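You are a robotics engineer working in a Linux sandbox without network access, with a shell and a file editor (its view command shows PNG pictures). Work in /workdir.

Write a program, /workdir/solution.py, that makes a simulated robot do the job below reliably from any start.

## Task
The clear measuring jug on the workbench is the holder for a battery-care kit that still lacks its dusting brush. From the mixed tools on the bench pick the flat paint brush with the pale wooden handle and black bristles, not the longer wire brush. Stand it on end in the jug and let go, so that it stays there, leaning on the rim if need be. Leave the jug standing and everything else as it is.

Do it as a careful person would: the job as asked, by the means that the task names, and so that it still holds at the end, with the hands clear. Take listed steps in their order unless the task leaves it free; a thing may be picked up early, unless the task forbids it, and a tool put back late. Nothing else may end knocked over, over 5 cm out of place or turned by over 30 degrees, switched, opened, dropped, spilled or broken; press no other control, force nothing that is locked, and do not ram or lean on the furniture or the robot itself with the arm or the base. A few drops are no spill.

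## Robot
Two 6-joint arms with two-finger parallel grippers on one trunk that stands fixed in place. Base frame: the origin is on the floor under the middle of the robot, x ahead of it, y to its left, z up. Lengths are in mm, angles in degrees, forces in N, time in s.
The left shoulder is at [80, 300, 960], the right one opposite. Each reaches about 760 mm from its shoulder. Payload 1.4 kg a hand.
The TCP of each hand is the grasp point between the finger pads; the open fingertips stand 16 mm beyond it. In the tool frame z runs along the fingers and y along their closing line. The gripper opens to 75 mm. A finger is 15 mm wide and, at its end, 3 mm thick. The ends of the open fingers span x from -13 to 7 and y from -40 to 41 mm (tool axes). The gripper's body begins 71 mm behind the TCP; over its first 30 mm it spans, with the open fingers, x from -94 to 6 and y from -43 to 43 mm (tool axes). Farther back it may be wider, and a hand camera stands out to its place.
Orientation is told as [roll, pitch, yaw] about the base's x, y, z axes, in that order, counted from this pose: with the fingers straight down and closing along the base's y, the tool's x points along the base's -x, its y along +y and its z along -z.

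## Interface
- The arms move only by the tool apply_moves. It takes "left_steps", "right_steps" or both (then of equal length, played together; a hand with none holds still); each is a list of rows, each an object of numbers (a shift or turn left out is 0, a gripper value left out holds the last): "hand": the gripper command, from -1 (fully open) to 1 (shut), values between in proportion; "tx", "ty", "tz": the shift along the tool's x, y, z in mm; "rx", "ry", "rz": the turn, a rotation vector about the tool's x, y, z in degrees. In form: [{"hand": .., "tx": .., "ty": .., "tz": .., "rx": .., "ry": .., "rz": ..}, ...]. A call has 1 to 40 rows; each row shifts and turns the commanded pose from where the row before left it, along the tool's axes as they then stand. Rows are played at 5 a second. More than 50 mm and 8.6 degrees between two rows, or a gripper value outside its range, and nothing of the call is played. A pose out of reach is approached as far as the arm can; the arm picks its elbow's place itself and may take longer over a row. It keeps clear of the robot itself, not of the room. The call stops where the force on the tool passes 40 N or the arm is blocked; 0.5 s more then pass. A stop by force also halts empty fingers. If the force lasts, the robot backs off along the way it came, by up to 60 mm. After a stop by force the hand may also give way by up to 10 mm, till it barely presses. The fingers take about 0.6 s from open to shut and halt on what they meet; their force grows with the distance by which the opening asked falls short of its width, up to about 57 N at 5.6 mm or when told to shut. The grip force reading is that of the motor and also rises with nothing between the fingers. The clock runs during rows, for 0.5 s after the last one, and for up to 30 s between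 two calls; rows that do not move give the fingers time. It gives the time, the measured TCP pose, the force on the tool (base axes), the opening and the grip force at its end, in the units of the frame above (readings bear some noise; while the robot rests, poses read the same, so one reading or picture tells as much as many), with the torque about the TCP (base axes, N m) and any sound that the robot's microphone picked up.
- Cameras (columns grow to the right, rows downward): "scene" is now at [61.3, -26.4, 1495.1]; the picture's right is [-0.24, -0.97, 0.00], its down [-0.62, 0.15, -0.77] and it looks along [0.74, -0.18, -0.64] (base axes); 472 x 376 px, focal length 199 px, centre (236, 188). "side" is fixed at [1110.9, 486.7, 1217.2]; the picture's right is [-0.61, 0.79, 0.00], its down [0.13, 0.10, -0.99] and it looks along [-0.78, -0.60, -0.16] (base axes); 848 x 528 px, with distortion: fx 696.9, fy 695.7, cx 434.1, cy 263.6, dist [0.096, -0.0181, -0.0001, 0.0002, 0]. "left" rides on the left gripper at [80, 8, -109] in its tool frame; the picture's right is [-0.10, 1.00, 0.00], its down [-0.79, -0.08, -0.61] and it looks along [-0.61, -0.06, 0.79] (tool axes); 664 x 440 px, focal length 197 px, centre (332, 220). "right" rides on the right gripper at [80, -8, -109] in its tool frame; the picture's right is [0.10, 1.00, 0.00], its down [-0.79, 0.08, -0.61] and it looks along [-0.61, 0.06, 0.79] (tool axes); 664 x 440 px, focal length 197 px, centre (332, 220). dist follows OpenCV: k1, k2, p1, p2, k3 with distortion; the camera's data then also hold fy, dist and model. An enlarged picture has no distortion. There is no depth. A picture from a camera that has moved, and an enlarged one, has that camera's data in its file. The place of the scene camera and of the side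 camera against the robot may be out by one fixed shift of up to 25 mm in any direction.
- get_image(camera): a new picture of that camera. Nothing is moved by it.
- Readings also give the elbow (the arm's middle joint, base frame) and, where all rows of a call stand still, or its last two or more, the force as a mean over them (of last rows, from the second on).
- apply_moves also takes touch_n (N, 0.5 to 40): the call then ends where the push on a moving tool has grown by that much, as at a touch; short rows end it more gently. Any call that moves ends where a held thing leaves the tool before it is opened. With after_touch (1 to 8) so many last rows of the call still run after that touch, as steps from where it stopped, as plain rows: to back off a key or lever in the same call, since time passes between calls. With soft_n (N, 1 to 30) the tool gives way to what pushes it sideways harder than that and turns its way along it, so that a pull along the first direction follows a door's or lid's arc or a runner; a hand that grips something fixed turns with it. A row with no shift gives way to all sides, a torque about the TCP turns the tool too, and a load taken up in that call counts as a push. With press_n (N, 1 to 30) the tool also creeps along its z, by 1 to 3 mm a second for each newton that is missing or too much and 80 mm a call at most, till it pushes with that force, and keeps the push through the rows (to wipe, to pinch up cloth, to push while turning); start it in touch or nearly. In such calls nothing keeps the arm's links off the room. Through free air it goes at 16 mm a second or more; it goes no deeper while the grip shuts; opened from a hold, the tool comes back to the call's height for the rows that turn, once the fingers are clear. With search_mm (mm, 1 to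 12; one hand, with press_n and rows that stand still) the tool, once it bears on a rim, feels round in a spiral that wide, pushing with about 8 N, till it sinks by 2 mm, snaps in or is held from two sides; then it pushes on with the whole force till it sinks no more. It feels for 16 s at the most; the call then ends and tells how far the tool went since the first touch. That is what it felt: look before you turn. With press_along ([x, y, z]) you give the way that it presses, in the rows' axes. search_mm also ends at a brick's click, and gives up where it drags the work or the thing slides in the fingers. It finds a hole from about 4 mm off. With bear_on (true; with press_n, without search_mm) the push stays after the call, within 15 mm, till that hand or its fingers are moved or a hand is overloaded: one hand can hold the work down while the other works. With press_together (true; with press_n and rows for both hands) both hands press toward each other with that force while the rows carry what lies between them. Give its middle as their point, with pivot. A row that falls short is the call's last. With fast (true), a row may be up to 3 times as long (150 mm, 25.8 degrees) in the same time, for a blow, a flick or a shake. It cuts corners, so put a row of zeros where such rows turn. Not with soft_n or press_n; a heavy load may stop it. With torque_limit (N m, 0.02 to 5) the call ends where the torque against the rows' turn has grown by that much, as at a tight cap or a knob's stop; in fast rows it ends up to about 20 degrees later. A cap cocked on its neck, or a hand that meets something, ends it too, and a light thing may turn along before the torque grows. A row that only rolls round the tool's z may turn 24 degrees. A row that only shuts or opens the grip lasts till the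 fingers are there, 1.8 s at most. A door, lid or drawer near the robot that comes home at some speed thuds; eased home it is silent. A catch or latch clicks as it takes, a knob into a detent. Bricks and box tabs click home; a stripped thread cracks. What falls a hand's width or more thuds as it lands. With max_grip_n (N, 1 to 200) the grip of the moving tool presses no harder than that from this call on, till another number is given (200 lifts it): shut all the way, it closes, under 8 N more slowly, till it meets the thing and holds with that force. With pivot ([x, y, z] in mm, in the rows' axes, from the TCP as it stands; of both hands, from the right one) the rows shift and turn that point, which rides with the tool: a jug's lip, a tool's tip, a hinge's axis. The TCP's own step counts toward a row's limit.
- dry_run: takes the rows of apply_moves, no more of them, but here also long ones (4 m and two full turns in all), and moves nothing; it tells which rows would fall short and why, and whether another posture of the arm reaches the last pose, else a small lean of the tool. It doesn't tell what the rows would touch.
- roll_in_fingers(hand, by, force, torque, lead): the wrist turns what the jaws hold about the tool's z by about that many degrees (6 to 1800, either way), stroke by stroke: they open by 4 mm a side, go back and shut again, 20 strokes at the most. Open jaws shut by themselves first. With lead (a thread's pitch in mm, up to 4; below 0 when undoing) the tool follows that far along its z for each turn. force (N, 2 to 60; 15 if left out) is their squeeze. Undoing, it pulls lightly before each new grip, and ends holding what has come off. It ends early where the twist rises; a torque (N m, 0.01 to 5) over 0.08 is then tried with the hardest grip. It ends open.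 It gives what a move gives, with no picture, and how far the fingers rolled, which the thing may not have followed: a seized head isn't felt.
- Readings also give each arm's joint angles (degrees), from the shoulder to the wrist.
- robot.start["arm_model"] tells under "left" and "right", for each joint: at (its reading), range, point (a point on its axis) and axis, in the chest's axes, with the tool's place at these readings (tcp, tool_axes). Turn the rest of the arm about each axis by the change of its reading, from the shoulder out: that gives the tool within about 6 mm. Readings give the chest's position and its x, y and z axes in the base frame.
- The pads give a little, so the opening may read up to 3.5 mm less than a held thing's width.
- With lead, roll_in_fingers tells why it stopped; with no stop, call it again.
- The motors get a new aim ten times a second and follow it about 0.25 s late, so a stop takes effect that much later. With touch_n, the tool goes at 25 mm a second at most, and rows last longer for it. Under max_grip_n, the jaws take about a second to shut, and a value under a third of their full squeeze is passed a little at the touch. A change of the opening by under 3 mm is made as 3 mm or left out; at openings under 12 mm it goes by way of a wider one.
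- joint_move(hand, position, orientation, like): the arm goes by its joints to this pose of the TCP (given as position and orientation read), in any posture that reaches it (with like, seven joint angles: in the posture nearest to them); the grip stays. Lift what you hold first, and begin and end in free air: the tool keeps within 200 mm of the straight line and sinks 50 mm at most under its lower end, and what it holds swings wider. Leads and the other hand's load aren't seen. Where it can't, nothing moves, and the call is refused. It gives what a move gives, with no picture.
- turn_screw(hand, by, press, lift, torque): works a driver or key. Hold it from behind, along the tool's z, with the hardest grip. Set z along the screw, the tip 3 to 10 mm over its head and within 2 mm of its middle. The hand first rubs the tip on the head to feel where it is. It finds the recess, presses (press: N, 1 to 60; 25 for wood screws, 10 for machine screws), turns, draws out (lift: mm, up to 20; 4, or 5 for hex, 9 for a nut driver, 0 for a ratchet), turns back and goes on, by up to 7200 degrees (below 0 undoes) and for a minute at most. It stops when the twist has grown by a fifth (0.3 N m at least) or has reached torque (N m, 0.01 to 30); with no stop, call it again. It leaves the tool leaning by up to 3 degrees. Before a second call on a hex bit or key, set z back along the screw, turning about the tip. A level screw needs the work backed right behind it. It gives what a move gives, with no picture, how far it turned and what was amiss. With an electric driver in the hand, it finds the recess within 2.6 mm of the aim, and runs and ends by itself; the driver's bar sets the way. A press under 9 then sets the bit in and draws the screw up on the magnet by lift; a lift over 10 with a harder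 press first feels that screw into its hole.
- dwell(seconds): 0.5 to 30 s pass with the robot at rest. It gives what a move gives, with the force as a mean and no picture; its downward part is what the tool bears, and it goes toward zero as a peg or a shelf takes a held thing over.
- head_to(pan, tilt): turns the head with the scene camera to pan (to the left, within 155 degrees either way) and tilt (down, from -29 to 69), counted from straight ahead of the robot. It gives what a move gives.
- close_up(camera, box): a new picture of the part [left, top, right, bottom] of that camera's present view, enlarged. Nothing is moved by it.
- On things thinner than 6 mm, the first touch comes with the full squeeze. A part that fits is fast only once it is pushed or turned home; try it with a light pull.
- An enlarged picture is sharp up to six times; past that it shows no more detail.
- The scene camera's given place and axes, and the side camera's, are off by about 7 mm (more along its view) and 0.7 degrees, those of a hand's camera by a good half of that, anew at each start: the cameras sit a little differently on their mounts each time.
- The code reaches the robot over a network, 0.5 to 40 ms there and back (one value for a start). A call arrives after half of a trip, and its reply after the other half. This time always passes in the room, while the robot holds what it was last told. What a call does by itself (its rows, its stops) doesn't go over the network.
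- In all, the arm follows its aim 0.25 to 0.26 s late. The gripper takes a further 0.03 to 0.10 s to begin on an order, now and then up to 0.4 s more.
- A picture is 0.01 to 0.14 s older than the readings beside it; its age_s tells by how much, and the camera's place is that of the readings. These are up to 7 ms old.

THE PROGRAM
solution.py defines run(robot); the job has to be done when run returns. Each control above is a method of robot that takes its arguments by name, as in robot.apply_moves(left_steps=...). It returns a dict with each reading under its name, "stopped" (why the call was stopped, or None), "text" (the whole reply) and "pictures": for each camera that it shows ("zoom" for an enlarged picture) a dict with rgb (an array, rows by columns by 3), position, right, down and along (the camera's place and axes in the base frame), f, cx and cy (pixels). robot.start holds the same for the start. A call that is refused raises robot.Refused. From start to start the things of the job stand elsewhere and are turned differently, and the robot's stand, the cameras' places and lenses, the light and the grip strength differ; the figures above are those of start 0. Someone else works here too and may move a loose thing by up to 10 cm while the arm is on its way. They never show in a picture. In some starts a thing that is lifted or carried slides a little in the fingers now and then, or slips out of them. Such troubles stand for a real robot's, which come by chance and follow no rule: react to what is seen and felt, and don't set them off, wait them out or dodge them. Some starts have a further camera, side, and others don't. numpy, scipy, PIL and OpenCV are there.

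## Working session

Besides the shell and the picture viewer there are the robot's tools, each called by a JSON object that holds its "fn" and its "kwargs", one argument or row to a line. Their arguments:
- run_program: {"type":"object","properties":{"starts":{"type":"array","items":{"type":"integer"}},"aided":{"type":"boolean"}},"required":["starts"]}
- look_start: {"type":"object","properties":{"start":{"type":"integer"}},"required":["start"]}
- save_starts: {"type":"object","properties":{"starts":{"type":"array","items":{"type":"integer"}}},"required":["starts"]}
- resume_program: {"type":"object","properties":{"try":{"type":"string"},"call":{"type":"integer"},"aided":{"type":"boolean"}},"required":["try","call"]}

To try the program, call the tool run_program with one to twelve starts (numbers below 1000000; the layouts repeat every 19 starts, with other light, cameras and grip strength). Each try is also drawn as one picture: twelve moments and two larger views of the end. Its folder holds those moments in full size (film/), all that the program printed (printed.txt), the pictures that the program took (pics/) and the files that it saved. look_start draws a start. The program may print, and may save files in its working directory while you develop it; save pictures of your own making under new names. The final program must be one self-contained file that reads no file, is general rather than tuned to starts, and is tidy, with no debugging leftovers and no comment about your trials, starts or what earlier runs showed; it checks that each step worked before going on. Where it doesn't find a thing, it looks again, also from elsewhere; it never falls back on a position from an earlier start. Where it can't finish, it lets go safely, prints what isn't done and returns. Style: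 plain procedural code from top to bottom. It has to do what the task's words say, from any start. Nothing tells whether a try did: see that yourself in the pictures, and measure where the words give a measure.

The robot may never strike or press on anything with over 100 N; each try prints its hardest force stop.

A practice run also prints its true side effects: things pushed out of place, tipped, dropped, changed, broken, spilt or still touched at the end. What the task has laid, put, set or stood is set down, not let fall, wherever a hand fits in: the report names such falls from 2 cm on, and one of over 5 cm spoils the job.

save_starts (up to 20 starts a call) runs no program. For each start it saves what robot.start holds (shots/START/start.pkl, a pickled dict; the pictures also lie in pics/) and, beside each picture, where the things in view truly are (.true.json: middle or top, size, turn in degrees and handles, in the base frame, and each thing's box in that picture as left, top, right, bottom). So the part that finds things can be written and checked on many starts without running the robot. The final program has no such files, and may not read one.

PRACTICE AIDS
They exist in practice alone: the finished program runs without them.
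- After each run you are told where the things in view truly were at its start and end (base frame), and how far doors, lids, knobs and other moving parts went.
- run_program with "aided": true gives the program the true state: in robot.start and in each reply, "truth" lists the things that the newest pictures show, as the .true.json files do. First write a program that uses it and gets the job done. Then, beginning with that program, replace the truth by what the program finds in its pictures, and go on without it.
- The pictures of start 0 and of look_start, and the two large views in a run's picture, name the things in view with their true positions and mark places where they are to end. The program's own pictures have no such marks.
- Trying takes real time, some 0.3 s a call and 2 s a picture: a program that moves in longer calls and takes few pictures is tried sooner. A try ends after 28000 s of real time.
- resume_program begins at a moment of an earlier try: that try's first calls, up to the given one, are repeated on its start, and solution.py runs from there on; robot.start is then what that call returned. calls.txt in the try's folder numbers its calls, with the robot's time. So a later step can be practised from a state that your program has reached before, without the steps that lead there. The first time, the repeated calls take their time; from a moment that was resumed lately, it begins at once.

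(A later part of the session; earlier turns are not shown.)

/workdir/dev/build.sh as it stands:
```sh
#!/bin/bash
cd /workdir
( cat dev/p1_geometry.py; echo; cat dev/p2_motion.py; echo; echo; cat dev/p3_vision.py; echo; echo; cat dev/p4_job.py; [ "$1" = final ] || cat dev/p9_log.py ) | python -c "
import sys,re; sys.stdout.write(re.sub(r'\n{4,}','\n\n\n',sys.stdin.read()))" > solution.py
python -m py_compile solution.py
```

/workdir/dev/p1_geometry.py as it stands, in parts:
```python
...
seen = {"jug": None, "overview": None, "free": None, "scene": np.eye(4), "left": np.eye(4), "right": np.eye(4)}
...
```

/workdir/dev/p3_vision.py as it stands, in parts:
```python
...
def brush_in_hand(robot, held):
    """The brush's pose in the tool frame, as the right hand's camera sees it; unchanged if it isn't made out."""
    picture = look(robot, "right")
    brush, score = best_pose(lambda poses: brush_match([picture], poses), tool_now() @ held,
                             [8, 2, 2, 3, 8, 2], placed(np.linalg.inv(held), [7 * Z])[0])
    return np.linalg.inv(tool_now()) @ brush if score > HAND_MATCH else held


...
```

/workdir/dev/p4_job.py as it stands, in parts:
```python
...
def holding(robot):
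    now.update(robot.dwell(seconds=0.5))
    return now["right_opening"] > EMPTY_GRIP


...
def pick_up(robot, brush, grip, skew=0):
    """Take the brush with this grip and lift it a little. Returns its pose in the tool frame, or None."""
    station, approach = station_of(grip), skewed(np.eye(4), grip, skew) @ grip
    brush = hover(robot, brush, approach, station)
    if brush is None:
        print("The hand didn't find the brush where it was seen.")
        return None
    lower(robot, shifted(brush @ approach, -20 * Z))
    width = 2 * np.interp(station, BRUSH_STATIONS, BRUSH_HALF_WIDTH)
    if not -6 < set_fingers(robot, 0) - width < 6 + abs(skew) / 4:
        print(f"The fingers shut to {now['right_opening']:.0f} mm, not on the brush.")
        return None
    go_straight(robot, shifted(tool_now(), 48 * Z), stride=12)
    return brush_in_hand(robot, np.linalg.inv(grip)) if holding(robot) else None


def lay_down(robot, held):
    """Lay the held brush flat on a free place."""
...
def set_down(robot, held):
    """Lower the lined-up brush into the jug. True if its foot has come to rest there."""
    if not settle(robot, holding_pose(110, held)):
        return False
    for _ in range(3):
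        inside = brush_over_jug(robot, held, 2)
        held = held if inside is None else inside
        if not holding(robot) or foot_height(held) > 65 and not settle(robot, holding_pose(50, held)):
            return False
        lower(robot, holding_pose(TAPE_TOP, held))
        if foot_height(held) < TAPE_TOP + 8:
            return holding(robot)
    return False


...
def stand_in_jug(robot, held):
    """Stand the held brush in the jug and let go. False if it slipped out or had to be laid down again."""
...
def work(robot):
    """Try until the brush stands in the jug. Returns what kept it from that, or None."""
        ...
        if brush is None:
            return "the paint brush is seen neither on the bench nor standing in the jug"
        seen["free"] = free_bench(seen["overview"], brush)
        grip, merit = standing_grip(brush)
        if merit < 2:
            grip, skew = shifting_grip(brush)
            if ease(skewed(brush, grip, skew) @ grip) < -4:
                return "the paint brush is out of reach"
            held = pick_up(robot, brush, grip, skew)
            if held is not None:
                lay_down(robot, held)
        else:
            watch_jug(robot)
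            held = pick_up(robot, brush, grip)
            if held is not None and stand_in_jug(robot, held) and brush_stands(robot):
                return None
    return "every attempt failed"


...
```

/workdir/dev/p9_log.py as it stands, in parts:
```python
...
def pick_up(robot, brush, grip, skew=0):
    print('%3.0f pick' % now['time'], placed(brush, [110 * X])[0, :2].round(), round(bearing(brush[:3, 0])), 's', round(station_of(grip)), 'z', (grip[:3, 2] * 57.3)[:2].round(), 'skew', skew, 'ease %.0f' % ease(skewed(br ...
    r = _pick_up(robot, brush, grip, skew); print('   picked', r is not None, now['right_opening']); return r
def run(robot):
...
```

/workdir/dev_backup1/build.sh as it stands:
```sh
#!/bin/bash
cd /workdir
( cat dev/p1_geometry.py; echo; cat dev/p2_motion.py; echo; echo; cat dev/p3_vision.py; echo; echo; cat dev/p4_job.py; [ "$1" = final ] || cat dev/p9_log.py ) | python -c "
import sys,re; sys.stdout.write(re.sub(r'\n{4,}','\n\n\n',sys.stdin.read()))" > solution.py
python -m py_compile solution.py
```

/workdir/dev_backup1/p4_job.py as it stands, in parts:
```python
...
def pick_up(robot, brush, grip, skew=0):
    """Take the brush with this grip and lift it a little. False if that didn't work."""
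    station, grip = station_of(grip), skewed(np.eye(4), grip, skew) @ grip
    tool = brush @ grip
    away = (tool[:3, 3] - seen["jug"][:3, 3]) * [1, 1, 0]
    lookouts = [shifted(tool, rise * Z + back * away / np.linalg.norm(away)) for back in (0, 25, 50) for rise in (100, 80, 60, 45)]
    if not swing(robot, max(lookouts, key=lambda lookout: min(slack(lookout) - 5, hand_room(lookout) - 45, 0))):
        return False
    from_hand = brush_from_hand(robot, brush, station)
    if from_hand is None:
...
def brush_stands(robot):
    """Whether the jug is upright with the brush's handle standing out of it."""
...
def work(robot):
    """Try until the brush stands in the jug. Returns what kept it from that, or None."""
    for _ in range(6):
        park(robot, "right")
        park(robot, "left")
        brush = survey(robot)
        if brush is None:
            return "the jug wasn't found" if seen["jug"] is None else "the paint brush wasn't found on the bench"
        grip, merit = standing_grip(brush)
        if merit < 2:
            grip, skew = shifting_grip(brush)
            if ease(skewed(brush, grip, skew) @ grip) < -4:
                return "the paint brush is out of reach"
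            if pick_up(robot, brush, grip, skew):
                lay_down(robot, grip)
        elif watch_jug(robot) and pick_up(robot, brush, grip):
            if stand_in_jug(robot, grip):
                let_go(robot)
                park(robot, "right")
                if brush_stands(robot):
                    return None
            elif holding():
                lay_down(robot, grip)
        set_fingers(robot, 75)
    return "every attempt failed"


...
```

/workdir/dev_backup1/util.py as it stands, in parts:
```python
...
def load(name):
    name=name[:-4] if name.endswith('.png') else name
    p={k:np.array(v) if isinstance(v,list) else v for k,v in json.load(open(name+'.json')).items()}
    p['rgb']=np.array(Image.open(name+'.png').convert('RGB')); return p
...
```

{"fn": "run_program", "kwargs": {
  "starts": [1,5,7,8,9,10],
  "aided": true
}}

```text
start 1: the program ran to its end; ended at 149 s after 136 calls; force stops 0; side effects: none; picture: runs/015_start1/film.png
truly, at the start (base frame, mm): paint brush middle [571.0, -119.0, 828.0], turned -8.0 degrees; measuring jug middle [580.0, 85.0, 892.0], turned -90.0 degrees; cross screwdriver middle [470.0, 170.0, 835.0], turned -90.0 degrees; insulating tape middle [610.0, 250.0, 829.0], turned -90.0 degrees; insulating tape middle [580.0, 100.0, 833.0], turned -90.0 degrees; wing nut of the left red link clamp middle [698.0, 270.0, 827.0], turned to 0.0 degrees (shut 0.0, open 180.0); right bench drawer middle [641.0, -387.0, 701.0], slid to 0.0 (shut 0.0, open 360.0); right red link clamp middle [715.0, -261.0, 827.0], turned 90.0 degrees; left red link clamp middle [715.0, 241.0, 827.0], turned -90.0 degrees; middle bench drawer middle [641.0, 180.0, 701.0], slid to 0.0 (shut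 0.0, open 360.0); wing nut of the black inverter clamp middle [723.0, -349.0, 827.0], turned to 0.0 degrees (shut 0.0, open 180.0); black inverter clamp middle [740.0, -379.0, 827.0], turned -90.0 degrees; wing nut of the left black link clamp middle [768.0, 270.0, 827.0], turned to 0.0 degrees (shut 0.0, open 180.0); multimeter dial middle [785.0, 365.0, 861.0], turned to 0.0 degrees (shut -50.0, open 50.0); right black link clamp middle [785.0, -261.0, 827.0], turned 90.0 degrees; left black link clamp middle [785.0, 241.0, 827.0], turned -90.0 degrees
truly, at the end (base frame, mm): paint brush middle [545.0, 73.0, 949.0], turned 39.0 degrees; measuring jug middle [580.0, 85.0, 892.0], turned -90.0 degrees; cross screwdriver middle [470.0, 170.0, 835.0], turned -90.0 degrees; insulating tape middle [610.0, 250.0, 829.0], turned -90.0 degrees; wing nut of the black inverter clamp middle [723.0, -349.0, 827.0], turned to 0.0 degrees (shut 0.0, open 180.0); wing nut of the left red link clamp middle [698.0, 270.0, 827.0], turned to 0.0 degrees (shut 0.0, open 180.0); black inverter clamp middle [740.0, -379.0, 827.0], turned -90.0 degrees; right bench drawer middle [641.0, -387.0, 701.0], slid to 0.0 (shut 0.0, open 360.0); right red link clamp middle [715.0, -261.0, 827.0], turned 90.0 degrees; wing nut of the right red link clamp middle [732.0, -291.0, 828.0], turned to -0.0 degrees (shut 0.0, open 180.0); left red link clamp middle [715.0, 241.0, 827.0], turned -90.0 degrees; multimeter dial middle [785.0, 365.0, 861.0], turned to 0.0 degrees (shut -50.0, open 50.0); insulating tape middle [580.0, 100.0, 833.0], turned -90.0 degrees
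truly, parts that move: wing nut of the left red link clamp turns from 0 (shut) to 180 (open) degrees: 0 at the start, 0 to 0 on the way, 0 at the end; right bench drawer slides from 0 (shut) to 360 (open) mm: 0 at the start, 0 to 0 on the way, 0 at the end; middle bench drawer slides from 0 (shut) to 360 (open) mm: 0 at the start, 0 to 0 on the way, 0 at the end; wing nut of the black inverter clamp turns from 0 (shut) to 180 (open) degrees: 0 at the start, 0 to 0 on the way, 0 at the end; wing nut of the left black link clamp turns from 0 (shut) to 180 (open) degrees: 0 at the start, 0 to 0 on the way, 0 at the end; multimeter dial turns from -50 (shut) to 50 (open) degrees: 0 at the start, 0 to 0 on the way, 0 at the end; wing nut of the right red link clamp turns from 0 (shut) to 180 (open) degrees: -0 at the start, -0 to -0 on the way, -0 at the end; wing nut of the right black link clamp turns from 0 (shut) to 180 (open) degrees: -0 at the start, -0 to -0 on the way, -0 at the end
 10 pick [ 552. -122.] 172 s 78 z [-24.  -5.] skew 0 ease 23 64/77/75
 18 from_hand 0.75 d[-13  -2   6   1  -3   2]
 20 from_hand 0.77 d[-1 -1 -4  5  5 -2]
 27 lower [ 1.  0. 26.]
 32 in_hand 0.66 d[ 9  2 -1  2 -4 -2]
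   picked True 50.6
 45 lower [ 1. -0. 30.]
 62 pick [ 503. -323.] 105 s 176 z [-20.   0.] skew 0 ease 25 65/77/73
 68 from_hand 0.79 d[-4 -9  8  1  3  3]
 71 from_hand 0.56 d[-49 -26   0  -2  -1  -3]
 74 from_hand 0.71 d[-38  33   2   1   2   3]
 77 from_hand 0.77 d[-1  1 -2  1  3 -1]
 88 lower [ 0. -0. 18.]
 93 in_hand 0.64 d[ 4 -3  3  2  4  1]
   picked True 29.3
106 in_hand 0.65 d[-1  0 -1  0  0  0]
107 over_jug 0.68 d[-3 -7 -8  0 -2  0] foot[  1. -10. 191.] ax[-16.  -0.] J74/65 TRUE foot[ -1.  -7. 191.] ax[-16.  -0.]
112 over_jug 0.66 d[-1  0  0 -2  0 -1] foot[-15.   2. 160.] ax[-12.  -1.] J71/62 TRUE foot[-16.   2. 160.] ax[-12.   0.]
116 over_jug 0.67 d[0 3 0 1 0 0] foot[-14.   3. 164.] ax[-12.  -1.] J71/63 TRUE foot[-17.   5. 164.] ax[-12.   0.]
119 over_jug 0.62 d[ 0  1  0 -1  0  1] foot[-13.   0. 109.] ax[-14.   1.] J67/62 TRUE foot[-13.   1. 110.] ax[-14.   1.]
127 lower [-0. -0.  1.]
release  TRUE foot[-11.  -0.  26.] ax[-15.  -0.]
141 stands 0.74 d[  7  -3   0 -23  -3   2] foot[-9. -5. 33.] ax[-19.   1.] J76/60 TRUE foot[-11.   1.  24.] ax[-17.  -0.]
The brush stands in the jug.

start 5: the program ran to its end; ended at 150 s after 132 calls; force stops 0; side effects: none; picture: runs/015_start5/film.png
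truly, at the start (base frame, mm): paint brush middle [639.0, -196.0, 828.0], turned -130.0 degrees; measuring jug middle [630.0, 85.0, 892.0], turned -90.0 degrees; cross screwdriver middle [520.0, 170.0, 835.0], turned -90.0 degrees; insulating tape middle [660.0, 250.0, 829.0], turned -90.0 degrees; insulating tape middle [630.0, 100.0, 833.0], turned -90.0 degrees; right bench drawer middle [691.0, -387.0, 701.0], slid to 0.0 (shut 0.0, open 360.0); wing nut of the left red link clamp middle [748.0, 270.0, 827.0], turned to 0.0 degrees (shut 0.0, open 180.0); middle bench drawer middle [691.0, 180.0, 701.0], slid to 0.0 (shut 0.0, open 360.0); right red link clamp middle [765.0, -261.0, 827.0], turned 90.0 degrees; left red link clamp middle [765.0, 241.0, 827.0], turned -90.0 degrees; wing nut of the black inverter clamp middle [773.0, -349.0, 827.0], turned to 0.0 degrees (shut 0.0, open 180.0); wing nut of the right red link clamp middle [782.0, -291.0, 828.0], turned to -0.0 degrees (shut 0.0, open 180.0); black inverter clamp middle [790.0, -379.0, 827.0], turned -90.0 degrees; wing nut of the left black link clamp middle [818.0, 270.0, 827.0], turned to 0.0 degrees (shut 0.0, open 180.0); right black link clamp middle [835.0, -261.0, 827.0], turned 90.0 degrees; multimeter dial middle [835.0, 365.0, 861.0], turned to 0.0 degrees (shut -50.0, open 50.0)
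truly, at the end (base frame, mm): paint brush middle [596.0, 73.0, 948.0], turned 36.0 degrees; measuring jug middle [630.0, 85.0, 892.0], turned -90.0 degrees; cross screwdriver middle [520.0, 170.0, 835.0], turned -90.0 degrees; insulating tape middle [660.0, 250.0, 829.0], turned -90.0 degrees; wing nut of the black inverter clamp middle [773.0, -349.0, 827.0], turned to 0.0 degrees (shut 0.0, open 180.0); right bench drawer middle [691.0, -387.0, 701.0], slid to 0.0 (shut 0.0, open 360.0)
truly, parts that move: right bench drawer slides from 0 (shut) to 360 (open) mm: 0 at the start, 0 to 0 on the way, 0 at the end; wing nut of the left red link clamp turns from 0 (shut) to 180 (open) degrees: 0 at the start, 0 to 0 on the way, 0 at the end; middle bench drawer slides from 0 (shut) to 360 (open) mm: 0 at the start, 0 to 0 on the way, 0 at the end; wing nut of the black inverter clamp turns from 0 (shut) to 180 (open) degrees: 0 at the start, 0 to 0 on the way, 0 at the end; wing nut of the right red link clamp turns from 0 (shut) to 180 (open) degrees: -0 at the start, -0 to -0 on the way, -0 at the end; wing nut of the left black link clamp turns from 0 (shut) to 180 (open) degrees: 0 at the start, 0 to 0 on the way, 0 at the end; multimeter dial turns from -50 (shut) to 50 (open) degrees: 0 at the start, 0 to 0 on the way, 0 at the end; wing nut of the right black link clamp turns from 0 (shut) to 180 (open) degrees: -0 at the start, -0 to -0 on the way, -0 at the end
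 10 pick [ 641. -182.] 50 s 78 z [33.  0.] skew 0 ease 22 61/75/74
 18 from_hand 0.74 d[-8 -5 -4  2  1 -2]
 23 from_hand 0.70 d[-5 -7  1  3  2  0]
 24 from_hand 0.71 d[-1  0  1  4  2  0]
 33 lower [ 0. -0. 22.]
 38 in_hand 0.64 d[ 7 -5 -3  1  1 -2]
   picked True 50.2
 52 lower [ 1.  2. 28.]
 71 pick [ 522. -310.] 94 s 176 z [-20.  -6.] skew 0 ease 20 62/76/75
 77 from_hand 0.77 d[-2  1  2  1 -1 -2]
 80 from_hand 0.71 d[-2 -2 -4  1  1  0]
 86 lower [ 0.  1. 27.]
 91 in_hand 0.62 d[-1 -6  3 -2 -2  2]
   picked True 30.4
103 in_hand 0.65 d[-2 -1 -4 -1  2 -1]
104 over_jug 0.69 d[ 8 13 -2  0 -1  1] foot[-16.   6. 195.] ax[-12.   1.] J72/66 TRUE foot[-14.   3. 197.] ax[-14.   3.]
109 over_jug 0.63 d[ 1  6  0  1 -1  2] foot[-14.   0. 163.] ax[-13.   2.] J67/64 TRUE foot[-12.  -1. 163.] ax[-15.   3.]
114 over_jug 0.63 d[-2 -2  0  3 -1  0] foot[ -9.  -4. 107.] ax[-15.   0.] J65/64 TRUE foot[-10.  -4. 109.] ax[-15.   1.]
127 lower [1. 1. 1.]
release  TRUE foot[-12.  -2.  24.] ax[-13.  -0.]
141 stands 0.80 d[ 3  0 -3 -5 -3  1] foot[-6. -4. 29.] ax[-19.  -0.] J74/62 TRUE foot[-8. -2. 24.] ax[-18.  -0.]
The brush stands in the jug.

start 7: the program ran to its end; ended at 144 s after 128 calls; force stops 0; side effects: none; picture: runs/015_start7/film.png
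truly, at the start (base frame, mm): paint brush middle [502.0, -110.0, 828.0], turned -178.0 degrees; measuring jug middle [530.0, 135.0, 892.0], turned -90.0 degrees; cross screwdriver middle [420.0, 220.0, 835.0], turned -90.0 degrees; insulating tape middle [560.0, 300.0, 829.0], turned -90.0 degrees; insulating tape middle [530.0, 150.0, 833.0], turned -90.0 degrees; wing nut of the left red link clamp middle [648.0, 320.0, 827.0], turned to 0.0 degrees (shut 0.0, open 180.0); right bench drawer middle [591.0, -337.0, 701.0], slid to 0.0 (shut 0.0, open 360.0); left red link clamp middle [665.0, 291.0, 827.0], turned -90.0 degrees; middle bench drawer middle [591.0, 230.0, 701.0], slid to 0.0 (shut 0.0, open 360.0); wing nut of the black inverter clamp middle [673.0, -299.0, 827.0], turned to 0.0 degrees (shut 0.0, open 180.0); right red link clamp middle [665.0, -211.0, 827.0], turned 90.0 degrees; black inverter clamp middle [690.0, -329.0, 827.0], turned -90.0 degrees; wing nut of the left black link clamp middle [718.0, 320.0, 827.0], turned to 0.0 degrees (shut 0.0, open 180.0); left black link clamp middle [735.0, 291.0, 827.0], turned -90.0 degrees; right black link clamp middle [735.0, -211.0, 827.0], turned 90.0 degrees; multimeter dial middle [735.0, 415.0, 861.0], turned to 0.0 degrees (shut -50.0, open 50.0)
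truly, at the end (base frame, mm): paint brush middle [517.0, 134.0, 919.0], turned 49.0 degrees; measuring jug middle [530.0, 135.0, 892.0], turned -90.0 degrees; cross screwdriver middle [420.0, 220.0, 835.0], turned -90.0 degrees; insulating tape middle [560.0, 300.0, 829.0], turned -90.0 degrees; wing nut of the left red link clamp middle [648.0, 320.0, 827.0], turned to 0.0 degrees (shut 0.0, open 180.0); left red link clamp middle [665.0, 291.0, 827.0], turned -90.0 degrees; wing nut of the black inverter clamp middle [673.0, -299.0, 827.0], turned to 0.0 degrees (shut 0.0, open 180.0); multimeter dial middle [735.0, 415.0, 861.0], turned to 0.0 degrees (shut -50.0, open 50.0); insulating tape middle [523.0, 141.0, 833.0], turned -86.0 degrees; black inverter clamp middle [690.0, -329.0, 827.0], turned -90.0 degrees; right bench drawer middle [591.0, -337.0, 701.0], slid to 0.0 (shut 0.0, open 360.0); wing nut of the left black link clamp middle [718.0, 320.0, 827.0], turned to 0.0 degrees (shut 0.0, open 180.0); multimeter middle [766.0, 415.0, 837.0], turned -90.0 degrees; wing nut of the right red link clamp middle [682.0, -241.0, 828.0], turned to -0.0 degrees (shut 0.0, open 180.0); right red link clamp middle [665.0, -211.0, 827.0], turned 90.0 degrees; left black link clamp middle [735.0, 291.0, 827.0], turned -90.0 degrees
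truly, parts that move: wing nut of the left red link clamp turns from 0 (shut) to 180 (open) degrees: 0 at the start, 0 to 0 on the way, 0 at the end; right bench drawer slides from 0 (shut) to 360 (open) mm: 0 at the start, 0 to 0 on the way, 0 at the end; middle bench drawer slides from 0 (shut) to 360 (open) mm: 0 at the start, 0 to 0 on the way, 0 at the end; wing nut of the black inverter clamp turns from 0 (shut) to 180 (open) degrees: 0 at the start, 0 to 0 on the way, 0 at the end; wing nut of the left black link clamp turns from 0 (shut) to 180 (open) degrees: 0 at the start, 0 to 0 on the way, 0 at the end; multimeter dial turns from -50 (shut) to 50 (open) degrees: 0 at the start, 0 to 0 on the way, 0 at the end; wing nut of the right red link clamp turns from 0 (shut) to 180 (open) degrees: -0 at the start, -0 to -0 on the way, -0 at the end; wing nut of the right black link clamp turns from 0 (shut) to 180 (open) degrees: -0 at the start, -0 to -0 on the way, -0 at the end
 10 pick [ 500. -110.] 2 s 78 z [10.  0.] skew 0 ease 26 61/75/74
 17 from_hand 0.76 d[ 2  2 -5 -1  1  1]
 20 from_hand 0.69 d[ 1 -1  1  2  1  0]
 26 lower [-0.  1. 25.]
 31 in_hand 0.66 d[ 0  0 -4  2  3  0]
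   picked True 50.1
 46 lower [ 1.  0. 23.]
 66 pick [ 439. -309.] 89 s 176 z [-20.   0.] skew 0 ease 19 62/75/73
 72 from_hand 0.78 d[-3  4  0  1  0  1]
 75 from_hand 0.76 d[ 0 -3 -1  0  1  0]
 81 lower [ 1.  0. 23.]
 86 in_hand 0.64 d[-1 -4  4  0 -3  3]
   picked True 30.3
 99 in_hand 0.67 d[-2  2 -6  2  4  1]
100 over_jug 0.68 d[ 0  1 -1 -1 -1  0] foot[-16.  -4. 189.] ax[-12.   1.] J71/63 TRUE foot[-15.  -4. 190.] ax[-13.   2.]
104 over_jug 0.67 d[ 0  4  1 -2  0  1] foot[-16.  -0. 162.] ax[-13.   2.] J70/61 TRUE foot[-17.   1. 162.] ax[-13.   1.]
108 over_jug 0.68 d[ 1  2  1 -2  0  0] foot[-13.   2. 167.] ax[-14.   0.] J71/61 TRUE foot[-13.   3. 166.] ax[-14.  -0.]
112 over_jug 0.65 d[-2  2  0 -1  0  1] foot[-10.   1. 107.] ax[-14.   1.] J67/61 TRUE foot[-11.   0. 108.] ax[-14.  -0.]
122 lower [-0. -0.  1.]
release  TRUE foot[-12.  -1.  24.] ax[-13.  -1.]
135 stands 0.80 d[-21  -8   0 -18  -3  -4] foot[34.  2.  9.] ax[-29.  -2.] J78/60 TRUE foot[36.  2.  4.] ax[-29.  -3.]
The brush stands in the jug.

start 8: the program ran to its end; ended at 167 s after 139 calls; force stops 0; side effects: none; picture: runs/015_start8/film.png
truly, at the start (base frame, mm): paint brush middle [508.0, -260.0, 828.0], turned 166.0 degrees; measuring jug middle [530.0, 35.0, 892.0], turned -90.0 degrees; cross screwdriver middle [420.0, 120.0, 835.0], turned -90.0 degrees; insulating tape middle [560.0, 200.0, 829.0], turned -90.0 degrees; wing nut of the left red link clamp middle [648.0, 220.0, 827.0], turned to 0.0 degrees (shut 0.0, open 180.0); right red link clamp middle [665.0, -311.0, 827.0], turned 90.0 degrees; insulating tape middle [530.0, 50.0, 833.0], turned -90.0 degrees; wing nut of the right red link clamp middle [682.0, -341.0, 828.0], turned to -0.0 degrees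 (shut 0.0, open 180.0); left red link clamp middle [665.0, 191.0, 827.0], turned -90.0 degrees; wing nut of the black inverter clamp middle [673.0, -399.0, 827.0], turned to 0.0 degrees (shut 0.0, open 180.0); right bench drawer middle [591.0, -437.0, 701.0], slid to 0.0 (shut 0.0, open 360.0); middle bench drawer middle [591.0, 130.0, 701.0], slid to 0.0 (shut 0.0, open 360.0); black inverter clamp middle [690.0, -429.0, 827.0], turned -90.0 degrees; multimeter dial middle [735.0, 315.0, 861.0], turned to 0.0 degrees (shut -50.0, open 50.0); right black link clamp middle [735.0, -311.0, 827.0], turned 90.0 degrees; left black link clamp middle [735.0, 191.0, 827.0], turned -90.0 degrees
truly, at the end (base frame, mm): paint brush middle [495.0, 23.0, 949.0], turned 34.0 degrees; measuring jug middle [530.0, 35.0, 892.0], turned -90.0 degrees; wing nut of the black inverter clamp middle [673.0, -399.0, 827.0], turned to 0.0 degrees (shut 0.0, open 180.0); black inverter clamp middle [690.0, -429.0, 827.0], turned -90.0 degrees; insulating tape middle [560.0, 200.0, 829.0], turned -90.0 degrees; right red link clamp middle [665.0, -311.0, 827.0], turned 90.0 degrees; wing nut of the right red link clamp middle [682.0, -341.0, 828.0], turned to -0.0 degrees (shut 0.0, open 180.0); cross screwdriver middle [420.0, 120.0, 835.0], turned -90.0 degrees; right bench drawer middle [591.0, -437.0, 701.0], slid to 0.0 (shut 0.0, open 360.0); multimeter dial middle [735.0, 315.0, 861.0], turned to 0.0 degrees (shut -50.0, open 50.0); right black link clamp middle [735.0, -311.0, 827.0], turned 90.0 degrees; wing nut of the right black link clamp middle [752.0, -341.0, 828.0], turned to -0.0 degrees (shut 0.0, open 180.0); left red link clamp middle [665.0, 191.0, 827.0], turned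 -90.0 degrees; multimeter middle [766.0, 315.0, 837.0], turned -90.0 degrees
truly, parts that move: wing nut of the left red link clamp turns from 0 (shut) to 180 (open) degrees: 0 at the start, 0 to 0 on the way, 0 at the end; wing nut of the right red link clamp turns from 0 (shut) to 180 (open) degrees: -0 at the start, -0 to -0 on the way, -0 at the end; wing nut of the black inverter clamp turns from 0 (shut) to 180 (open) degrees: 0 at the start, 0 to 0 on the way, 0 at the end; right bench drawer slides from 0 (shut) to 360 (open) mm: 0 at the start, 0 to 0 on the way, 0 at the end; middle bench drawer slides from 0 (shut) to 360 (open) mm: 0 at the start, 0 to 0 on the way, 0 at the end; multimeter dial turns from -50 (shut) to 50 (open) degrees: 0 at the start, 0 to 0 on the way, 0 at the end; wing nut of the right black link clamp turns from 0 (shut) to 180 (open) degrees: -0 at the start, -0 to -0 on the way, -0 at the end; left bench drawer slides from 0 (shut) to 360 (open) mm: 0 at the start, 0 to 0 on the way, 0 at the end
 10 pick [ 508. -228.] -13 s 78 z [5. 0.] skew 0 ease 23 65/77/75
 16 from_hand 0.79 d[  1 -26   2  -1   0  -1]
 18 from_hand 0.73 d[ 2 -3  2  0  1 -1]
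 26 lower [ 0. -0. 17.]
 30 in_hand 0.62 d[ 1  3  2 -1  4 -1]
   picked True 50.2
 44 lower [ 1.  0. 29.]
 61 pick [ 444. -268.] -89 s 176 z [-20.   0.] skew 0 ease 20 65/77/74
 65 from_hand 0.63 d[-3  7  8  2  3 -1]
 68 from_hand 0.53 d[-52  17   4  -1   1  -3]
The hand didn't find the brush where it was seen.
   picked False 75.0
 92 pick [ 428. -319.] -89 s 176 z [-12.   0.] skew 0 ease 21 65/77/76
 96 from_hand 0.64 d[ 1  0  7  1  4 -2]
 99 from_hand 0.65 d[ 2  1  1 -1  1  0]
106 lower [ 1.  0. 14.]
111 in_hand 0.59 d[ 1  2  4  1  1 -1]
   picked True 29.1
124 in_hand 0.65 d[1 1 0 0 3 0]
125 over_jug 0.65 d[  2   1 -11  -2  -1  -1] foot[ -8.   1. 195.] ax[-13.  -1.] J74/65 TRUE foot[ -8.   2. 196.] ax[-13.  -0.]
132 over_jug 0.62 d[-1  2  0  2 -1  0] foot[-14.   3. 163.] ax[-13.  -0.] J72/63 TRUE foot[-13.   3. 164.] ax[-14.   0.]
137 over_jug 0.58 d[-1  0  1  3 -1  0] foot[-10.  -0. 107.] ax[-14.  -0.] J61/63 TRUE foot[-12.  -2. 108.] ax[-14.   1.]
146 lower [1. 0. 0.]
release  TRUE foot[-14.  -1.  24.] ax[-13.   1.]
159 stands 0.77 d[ 3  0 -3 -6 -3  1] foot[-8. -3. 29.] ax[-18.  -0.] J75/62 TRUE foot[-11.  -2.  24.] ax[-17.   1.]
The brush stands in the jug.

start 9: the program ran to its end; ended at 115 s after 95 calls; force stops 0; side effects: none; picture: runs/015_start9/film.png
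truly, at the start (base frame, mm): paint brush middle [496.0, -259.0, 828.0], turned 54.0 degrees; measuring jug middle [580.0, 35.0, 892.0], turned -90.0 degrees; cross screwdriver middle [470.0, 120.0, 835.0], turned -90.0 degrees; insulating tape middle [610.0, 200.0, 829.0], turned -90.0 degrees; insulating tape middle [580.0, 50.0, 833.0], turned -90.0 degrees; right red link clamp middle [715.0, -311.0, 827.0], turned 90.0 degrees; right bench drawer middle [641.0, -437.0, 701.0], slid to 0.0 (shut 0.0, open 360.0); left red link clamp middle [715.0, 191.0, 827.0], turned -90.0 degrees; wing nut of the right red link clamp middle [732.0, -341.0, 828.0], turned to -0.0 degrees (shut 0.0, open 180.0); wing nut of the black inverter clamp middle [723.0, -399.0, 827.0], turned to 0.0 degrees (shut 0.0, open 180.0); middle bench drawer middle [641.0, 130.0, 701.0], slid to 0.0 (shut 0.0, open 360.0); black inverter clamp middle [740.0, -429.0, 827.0], turned -90.0 degrees; multimeter dial middle [785.0, 315.0, 861.0], turned to 0.0 degrees (shut -50.0, open 50.0); right black link clamp middle [785.0, -311.0, 827.0], turned 90.0 degrees; left black link clamp middle [785.0, 191.0, 827.0], turned -90.0 degrees; red link cable middle [723.0, -60.0, 826.0]
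truly, at the end (base frame, mm): paint brush middle [544.0, 23.0, 949.0], turned 34.0 degrees; measuring jug middle [580.0, 35.0, 892.0], turned -90.0 degrees; cross screwdriver middle [470.0, 120.0, 835.0], turned -90.0 degrees; insulating tape middle [610.0, 200.0, 829.0], turned -90.0 degrees; wing nut of the black inverter clamp middle [723.0, -399.0, 827.0], turned to 0.0 degrees (shut 0.0, open 180.0); black inverter clamp middle [740.0, -429.0, 827.0], turned -90.0 degrees; right red link clamp middle [715.0, -311.0, 827.0], turned 90.0 degrees; right bench drawer middle [641.0, -437.0, 701.0], slid to 0.0 (shut 0.0, open 360.0); wing nut of the right red link clamp middle [732.0, -341.0, 828.0], turned to -0.0 degrees (shut 0.0, open 180.0)
truly, parts that move: right bench drawer slides from 0 (shut) to 360 (open) mm: 0 at the start, 0 to 0 on the way, 0 at the end; wing nut of the right red link clamp turns from 0 (shut) to 180 (open) degrees: -0 at the start, -0 to -0 on the way, -0 at the end; wing nut of the black inverter clamp turns from 0 (shut) to 180 (open) degrees: 0 at the start, 0 to 0 on the way, 0 at the end; middle bench drawer slides from 0 (shut) to 360 (open) mm: 0 at the start, 0 to 0 on the way, 0 at the end; multimeter dial turns from -50 (shut) to 50 (open) degrees: 0 at the start, 0 to 0 on the way, 0 at the end; wing nut of the left red link clamp turns from 0 (shut) to 180 (open) degrees: 0 at the start, 0 to 0 on the way, 0 at the end; wing nut of the right black link clamp turns from 0 (shut) to 180 (open) degrees: -0 at the start, -0 to -0 on the way, -0 at the end; wing nut of the left black link clamp turns from 0 (shut) to 180 (open) degrees: 0 at the start, 0 to 0 on the way, 0 at the end
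 10 pick [ 495. -242.] -125 s 78 z [-10.   0.] skew 0 ease 22 63/79/74
 18 from_hand 0.75 d[13  5  2 -1 -4 -2]
 20 from_hand 0.33 d[-42  39   3  -1   1  -1]
The hand didn't find the brush where it was seen.
   picked False 75.1
 38 pick [ 520. -348.] -125 s 176 z [-20.   0.] skew 0 ease 11 63/79/76
 43 from_hand 0.78 d[-4  8  3  3  3 -3]
 47 from_hand 0.76 d[ 1  0 -2  0  2  0]
 53 lower [ 1.  0. 26.]
 57 in_hand 0.62 d[ 2  0 -1  1  1 -4]
   picked True 29.6
 72 in_hand 0.67 d[ 3  0 -4  0  4  3]
 74 over_jug 0.64 d[-3 -2 -6 -2 -3  1] foot[-10. -16. 193.] ax[-13.   4.] J76/67 TRUE foot[-11. -15. 195.] ax[-13.   6.]
 78 over_jug 0.63 d[-1  4  0  0  0  1] foot[-14.   0. 162.] ax[-13.   2.] J73/66 TRUE foot[-15.   2. 163.] ax[-13.   1.]
 81 over_jug 0.62 d[0 0 0 0 0 0] foot[-11.   0. 108.] ax[-14.   0.] J68/65 TRUE foot[-12.  -0. 110.] ax[-14.   1.]
 93 lower [ 1. -0.  0.]
release  TRUE foot[-10.  -2.  25.] ax[-15.   0.]
106 stands 0.78 d[ 4 -3 -3 -1 -2  1] foot[-9. -5. 29.] ax[-18.  -0.] J75/65 TRUE foot[-14.  -2.  24.] ax[-16.   0.]
The brush stands in the jug.

start 10: the program ran to its end; ended at 231 s after 190 calls; force stops 0; side effects: none; picture: runs/015_start10/film.png
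truly, at the start (base frame, mm): paint brush middle [570.0, -195.0, 828.0], turned -117.0 degrees; measuring jug middle [580.0, 85.0, 892.0], turned -90.0 degrees; cross screwdriver middle [470.0, 170.0, 835.0], turned -90.0 degrees; insulating tape middle [610.0, 250.0, 829.0], turned -90.0 degrees; insulating tape middle [580.0, 100.0, 833.0], turned -90.0 degrees; wing nut of the left red link clamp middle [698.0, 270.0, 827.0], turned to 0.0 degrees (shut 0.0, open 180.0); right bench drawer middle [641.0, -387.0, 701.0], slid to 0.0 (shut 0.0, open 360.0); right red link clamp middle [715.0, -261.0, 827.0], turned 90.0 degrees; left red link clamp middle [715.0, 241.0, 827.0], turned -90.0 degrees; middle bench drawer middle [641.0, 180.0, 701.0], slid to 0.0 (shut 0.0, open 360.0); wing nut of the black inverter clamp middle [723.0, -349.0, 827.0], turned to 0.0 degrees (shut 0.0, open 180.0); wing nut of the right red link clamp middle [732.0, -291.0, 828.0], turned to -0.0 degrees (shut 0.0, open 180.0); black inverter clamp middle [740.0, -379.0, 827.0], turned -90.0 degrees; wing nut of the left black link clamp middle [768.0, 270.0, 827.0], turned to 0.0 degrees (shut 0.0, open 180.0); right black link clamp middle [785.0, -261.0, 827.0], turned 90.0 degrees; multimeter dial middle [785.0, 365.0, 861.0], turned to 0.0 degrees (shut -50.0, open 50.0)
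truly, at the end (base frame, mm): paint brush middle [545.0, 75.0, 947.0], turned 37.0 degrees; measuring jug middle [580.0, 85.0, 892.0], turned -90.0 degrees; cross screwdriver middle [470.0, 170.0, 835.0], turned -90.0 degrees; insulating tape middle [610.0, 250.0, 829.0], turned -90.0 degrees; wing nut of the black inverter clamp middle [723.0, -349.0, 827.0], turned to 0.0 degrees (shut 0.0, open 180.0); black inverter clamp middle [740.0, -379.0, 827.0], turned -90.0 degrees; wing nut of the left red link clamp middle [698.0, 270.0, 827.0], turned to 0.0 degrees (shut 0.0, open 180.0); right bench drawer middle [641.0, -387.0, 701.0], slid to 0.0 (shut 0.0, open 360.0); right red link clamp middle [715.0, -261.0, 827.0], turned 90.0 degrees; wing nut of the right red link clamp middle [732.0, -291.0, 828.0], turned to -0.0 degrees (shut 0.0, open 180.0); left red link clamp middle [715.0, 241.0, 827.0], turned -90.0 degrees; multimeter dial middle [785.0, 365.0, 861.0], turned to 0.0 degrees (shut -50.0, open 50.0); insulating tape middle [580.0, 100.0, 833.0], turned -90.0 degrees
truly, parts that move: wing nut of the left red link clamp turns from 0 (shut) to 180 (open) degrees: 0 at the start, 0 to 0 on the way, 0 at the end; right bench drawer slides from 0 (shut) to 360 (open) mm: 0 at the start, 0 to 0 on the way, 0 at the end; middle bench drawer slides from 0 (shut) to 360 (open) mm: 0 at the start, 0 to 0 on the way, 0 at the end; wing nut of the black inverter clamp turns from 0 (shut) to 180 (open) degrees: 0 at the start, 0 to 0 on the way, 0 at the end; wing nut of the right red link clamp turns from 0 (shut) to 180 (open) degrees: -0 at the start, -0 to -0 on the way, -0 at the end; wing nut of the left black link clamp turns from 0 (shut) to 180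 (open) degrees: 0 at the start, 0 to 0 on the way, 0 at the end; multimeter dial turns from -50 (shut) to 50 (open) degrees: 0 at the start, 0 to 0 on the way, 0 at the end; wing nut of the right black link clamp turns from 0 (shut) to 180 (open) degrees: -0 at the start, -0 to -0 on the way, -0 at the end
 10 pick [ 566. -214.] 61 s 78 z [20.  0.] skew 0 ease 24 63/75/77
 18 from_hand 0.68 d[23  9 -7  1 -1  3]
 22 from_hand 0.70 d[-2  2  4  0  0  0]
 27 lower [ 1.  0. 27.]
 31 in_hand 0.58 d[ -3   6   0   3 -13  -2]
   picked True 50.2
 46 lower [ 3. -0. 29.]
 66 pick [ 492. -220.] 104 s 176 z [-20.  -6.] skew 0 ease 23 63/75/74
 73 from_hand 0.72 d[-6  6  1 -1  0  3]
 76 from_hand 0.46 d[ -9 -21   4  -1   1  -5]
The hand didn't find the brush where it was seen.
   picked False 74.9
 93 pick [ 550. -205.] 105 s 78 z [  0. -10.] skew 0 ease 24 62/76/76
100 from_hand 0.71 d[  6 -17   2  -1  -4   3]
103 from_hand 0.71 d[ 3  2  0 -2 -3  0]
108 lower [ 1.  0. 26.]
113 in_hand 0.65 d[ 5 -3  0 -3 -6  4]
   picked True 50.9
125 lower [ 1.  0. 30.]
143 pick [ 510. -308.] 100 s 176 z [-20.   0.] skew 0 ease 18 62/76/73
149 from_hand 0.71 d[-10  15   1   0   2   3]
154 from_hand 0.70 d[-1  1 -1  1  2 -1]
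163 lower [ 0.  0. 23.]
168 in_hand 0.58 d[ 2  3  3  1 -1  0]
   picked True 29.5
181 in_hand 0.63 d[-1  1 -6  1  5  1]
182 over_jug 0.63 d[ -8 -17   3   2  -2   0] foot[-22. -21. 182.] ax[-11.   2.] J71/67 TRUE foot[-24. -19. 183.] ax[-10.   2.]
188 over_jug 0.61 d[-2 -1 -1 -1  1 -1] foot[-15.   0. 163.] ax[-12.  -1.] J70/64 TRUE foot[-17.   1. 165.] ax[-12.   1.]
192 over_jug 0.59 d[1 3 0 0 0 1] foot[-14.  -1. 109.] ax[-13.   2.] J65/64 TRUE foot[-15.   1. 110.] ax[-13.   1.]
201 lower [ 1.  1. 22.]
201 over_jug 0.55 d[ 4  0 -1 -1 -1  0] foot[-9. -1. 48.] ax[-15.   0.] J52/65 TRUE foot[-11.   0.  46.] ax[-14.   1.]
208 lower [1. 1. 2.]
release  TRUE foot[-6. -0. 24.] ax[-15.   1.]
222 stands 0.76 d[ 2  3 -1  1 -3 -1] foot[-9.  5. 27.] ax[-18.  -2.] J73/64 TRUE foot[-7.  1. 23.] ax[-19.   0.]
The brush stands in the jug.
```

```bash
cd /workdir; python dev/show.py 3 0.65 'brush_in_hand:right' runs/015_start10 runs/015_start1@0-60 runs/015_start5@0-60; python - <<'E'
__name__='lib'
exec(open('dev/t9.py').read())
for d in sorted(glob.glob('runs/015_*')):
    for e in pickle.load(open(d+'/log.pkl','rb')):
        if e['tag']=='brush_in_hand':
            b=[t for t in e['truth'] if t['name']=='paint brush']
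            if not b: continue
            c=np.array(b[0]['centre']); x=np.array(b[0]['handles'][0])-c; x/=np.linalg.norm(x); f=e['fits'][0]
            print(d[9:],'%.0f'%e['time'],'%.2f'%f['score'],'slope true %.0f guess %.0f fit %.0f'%tuple(np.degrees(np.arcsin(v[2])) for v in (x,f['guess'][:3,0],f['pose'][:3,0])))
E
```

```text
6
start1 32 0.66 slope true 0 guess -0 fit 3
start1 93 0.64 slope true 0 guess -0 fit -5
start1 106 0.65 slope true 74 guess 76 fit 76
start10 31 0.58 slope true -2 guess -0 fit 13
start10 113 0.65 slope true -1 guess -0 fit 6
start10 168 0.58 slope true 0 guess -1 fit 1
start10 181 0.63 slope true 80 guess 76 fit 81
start5 38 0.64 slope true -3 guess -1 fit -2
start5 91 0.62 slope true 0 guess -0 fit 2
start5 103 0.65 slope true 75 guess 76 fit 79
start7 31 0.66 slope true -2 guess -0 fit -3
start7 86 0.64 slope true 0 guess -1 fit 2
start7 99 0.67 slope true 78 guess 76 fit 80
start8 30 0.62 slope true -2 guess -0 fit -4
start8 111 0.59 slope true -1 guess -1 fit -2
start8 124 0.65 slope true 76 guess 76 fit 79
start9 57 0.62 slope true 0 guess -1 fit -1
start9 72 0.67 slope true 76 guess 76 fit 80
```

View /workdir/m.png

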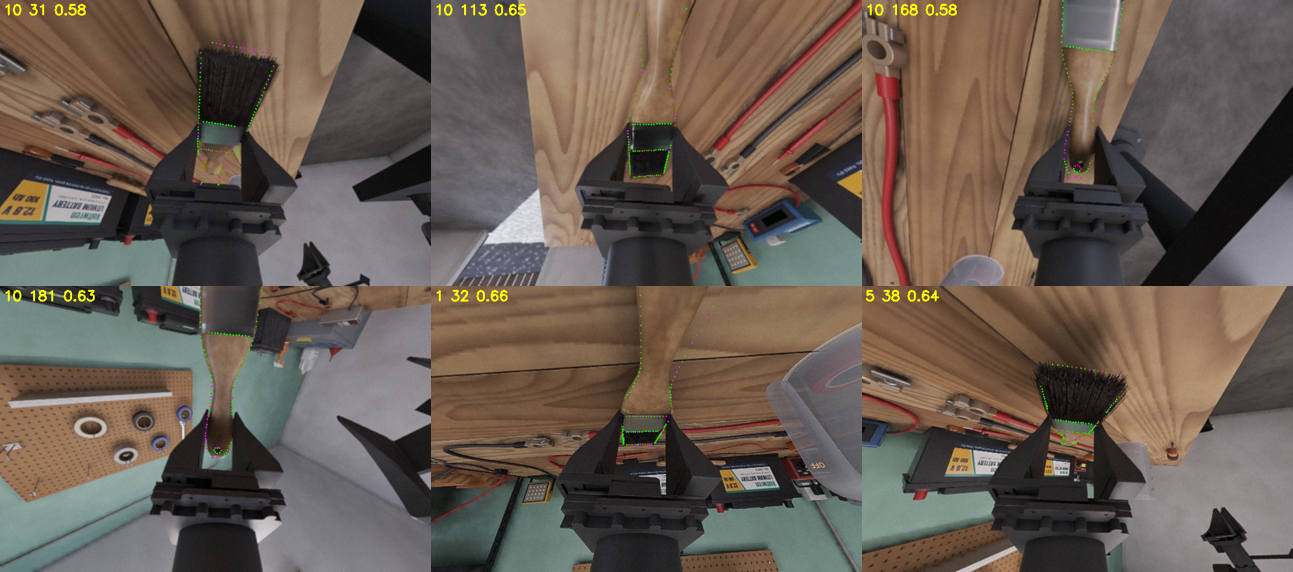

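```bash
cd /workdir; python - <<'E'
def sub(p,a,b):
    s=open(p).read(); assert s.count(a)==1,(p,a,s.count(a)); open(p,'w').write(s.replace(a,b))
p='dev/p4_job.py'
sub(p,'''"""Take the brush with this grip and lift it a little. Returns its pose in the tool frame, or None."""''','''"""Take the brush with this grip and lift it a little. False if that didn't work."""''')
sub(p,'''        print("The hand didn't find the brush where it was seen.")
        return None
''','''        print("The hand didn't find the brush where it was seen.")
        return False
''')
sub(p,'''not on the brush.")
        return None
''','''not on the brush.")
        return False
''')
sub(p,'''    return brush_in_hand(robot, np.linalg.inv(grip)) if holding(robot) else None
''','''    return holding(robot)
''')
sub(p,'''            held = pick_up(robot, brush, grip, skew)
            if held is not None:
                lay_down(robot, held)
''','''            if pick_up(robot, brush, grip, skew):
                lay_down(robot, np.linalg.inv(grip))
''')
sub(p,'''            held = pick_up(robot, brush, grip)
            if held is not None and stand_in_jug(robot, held) and brush_stands(robot):
''','''            if pick_up(robot, brush, grip) and stand_in_jug(robot, np.linalg.inv(grip)) and brush_stands(robot):
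''')
sub('dev/p9_log.py',"r is not None","r")
E
dev/build.sh
```

```text
(no output)
```

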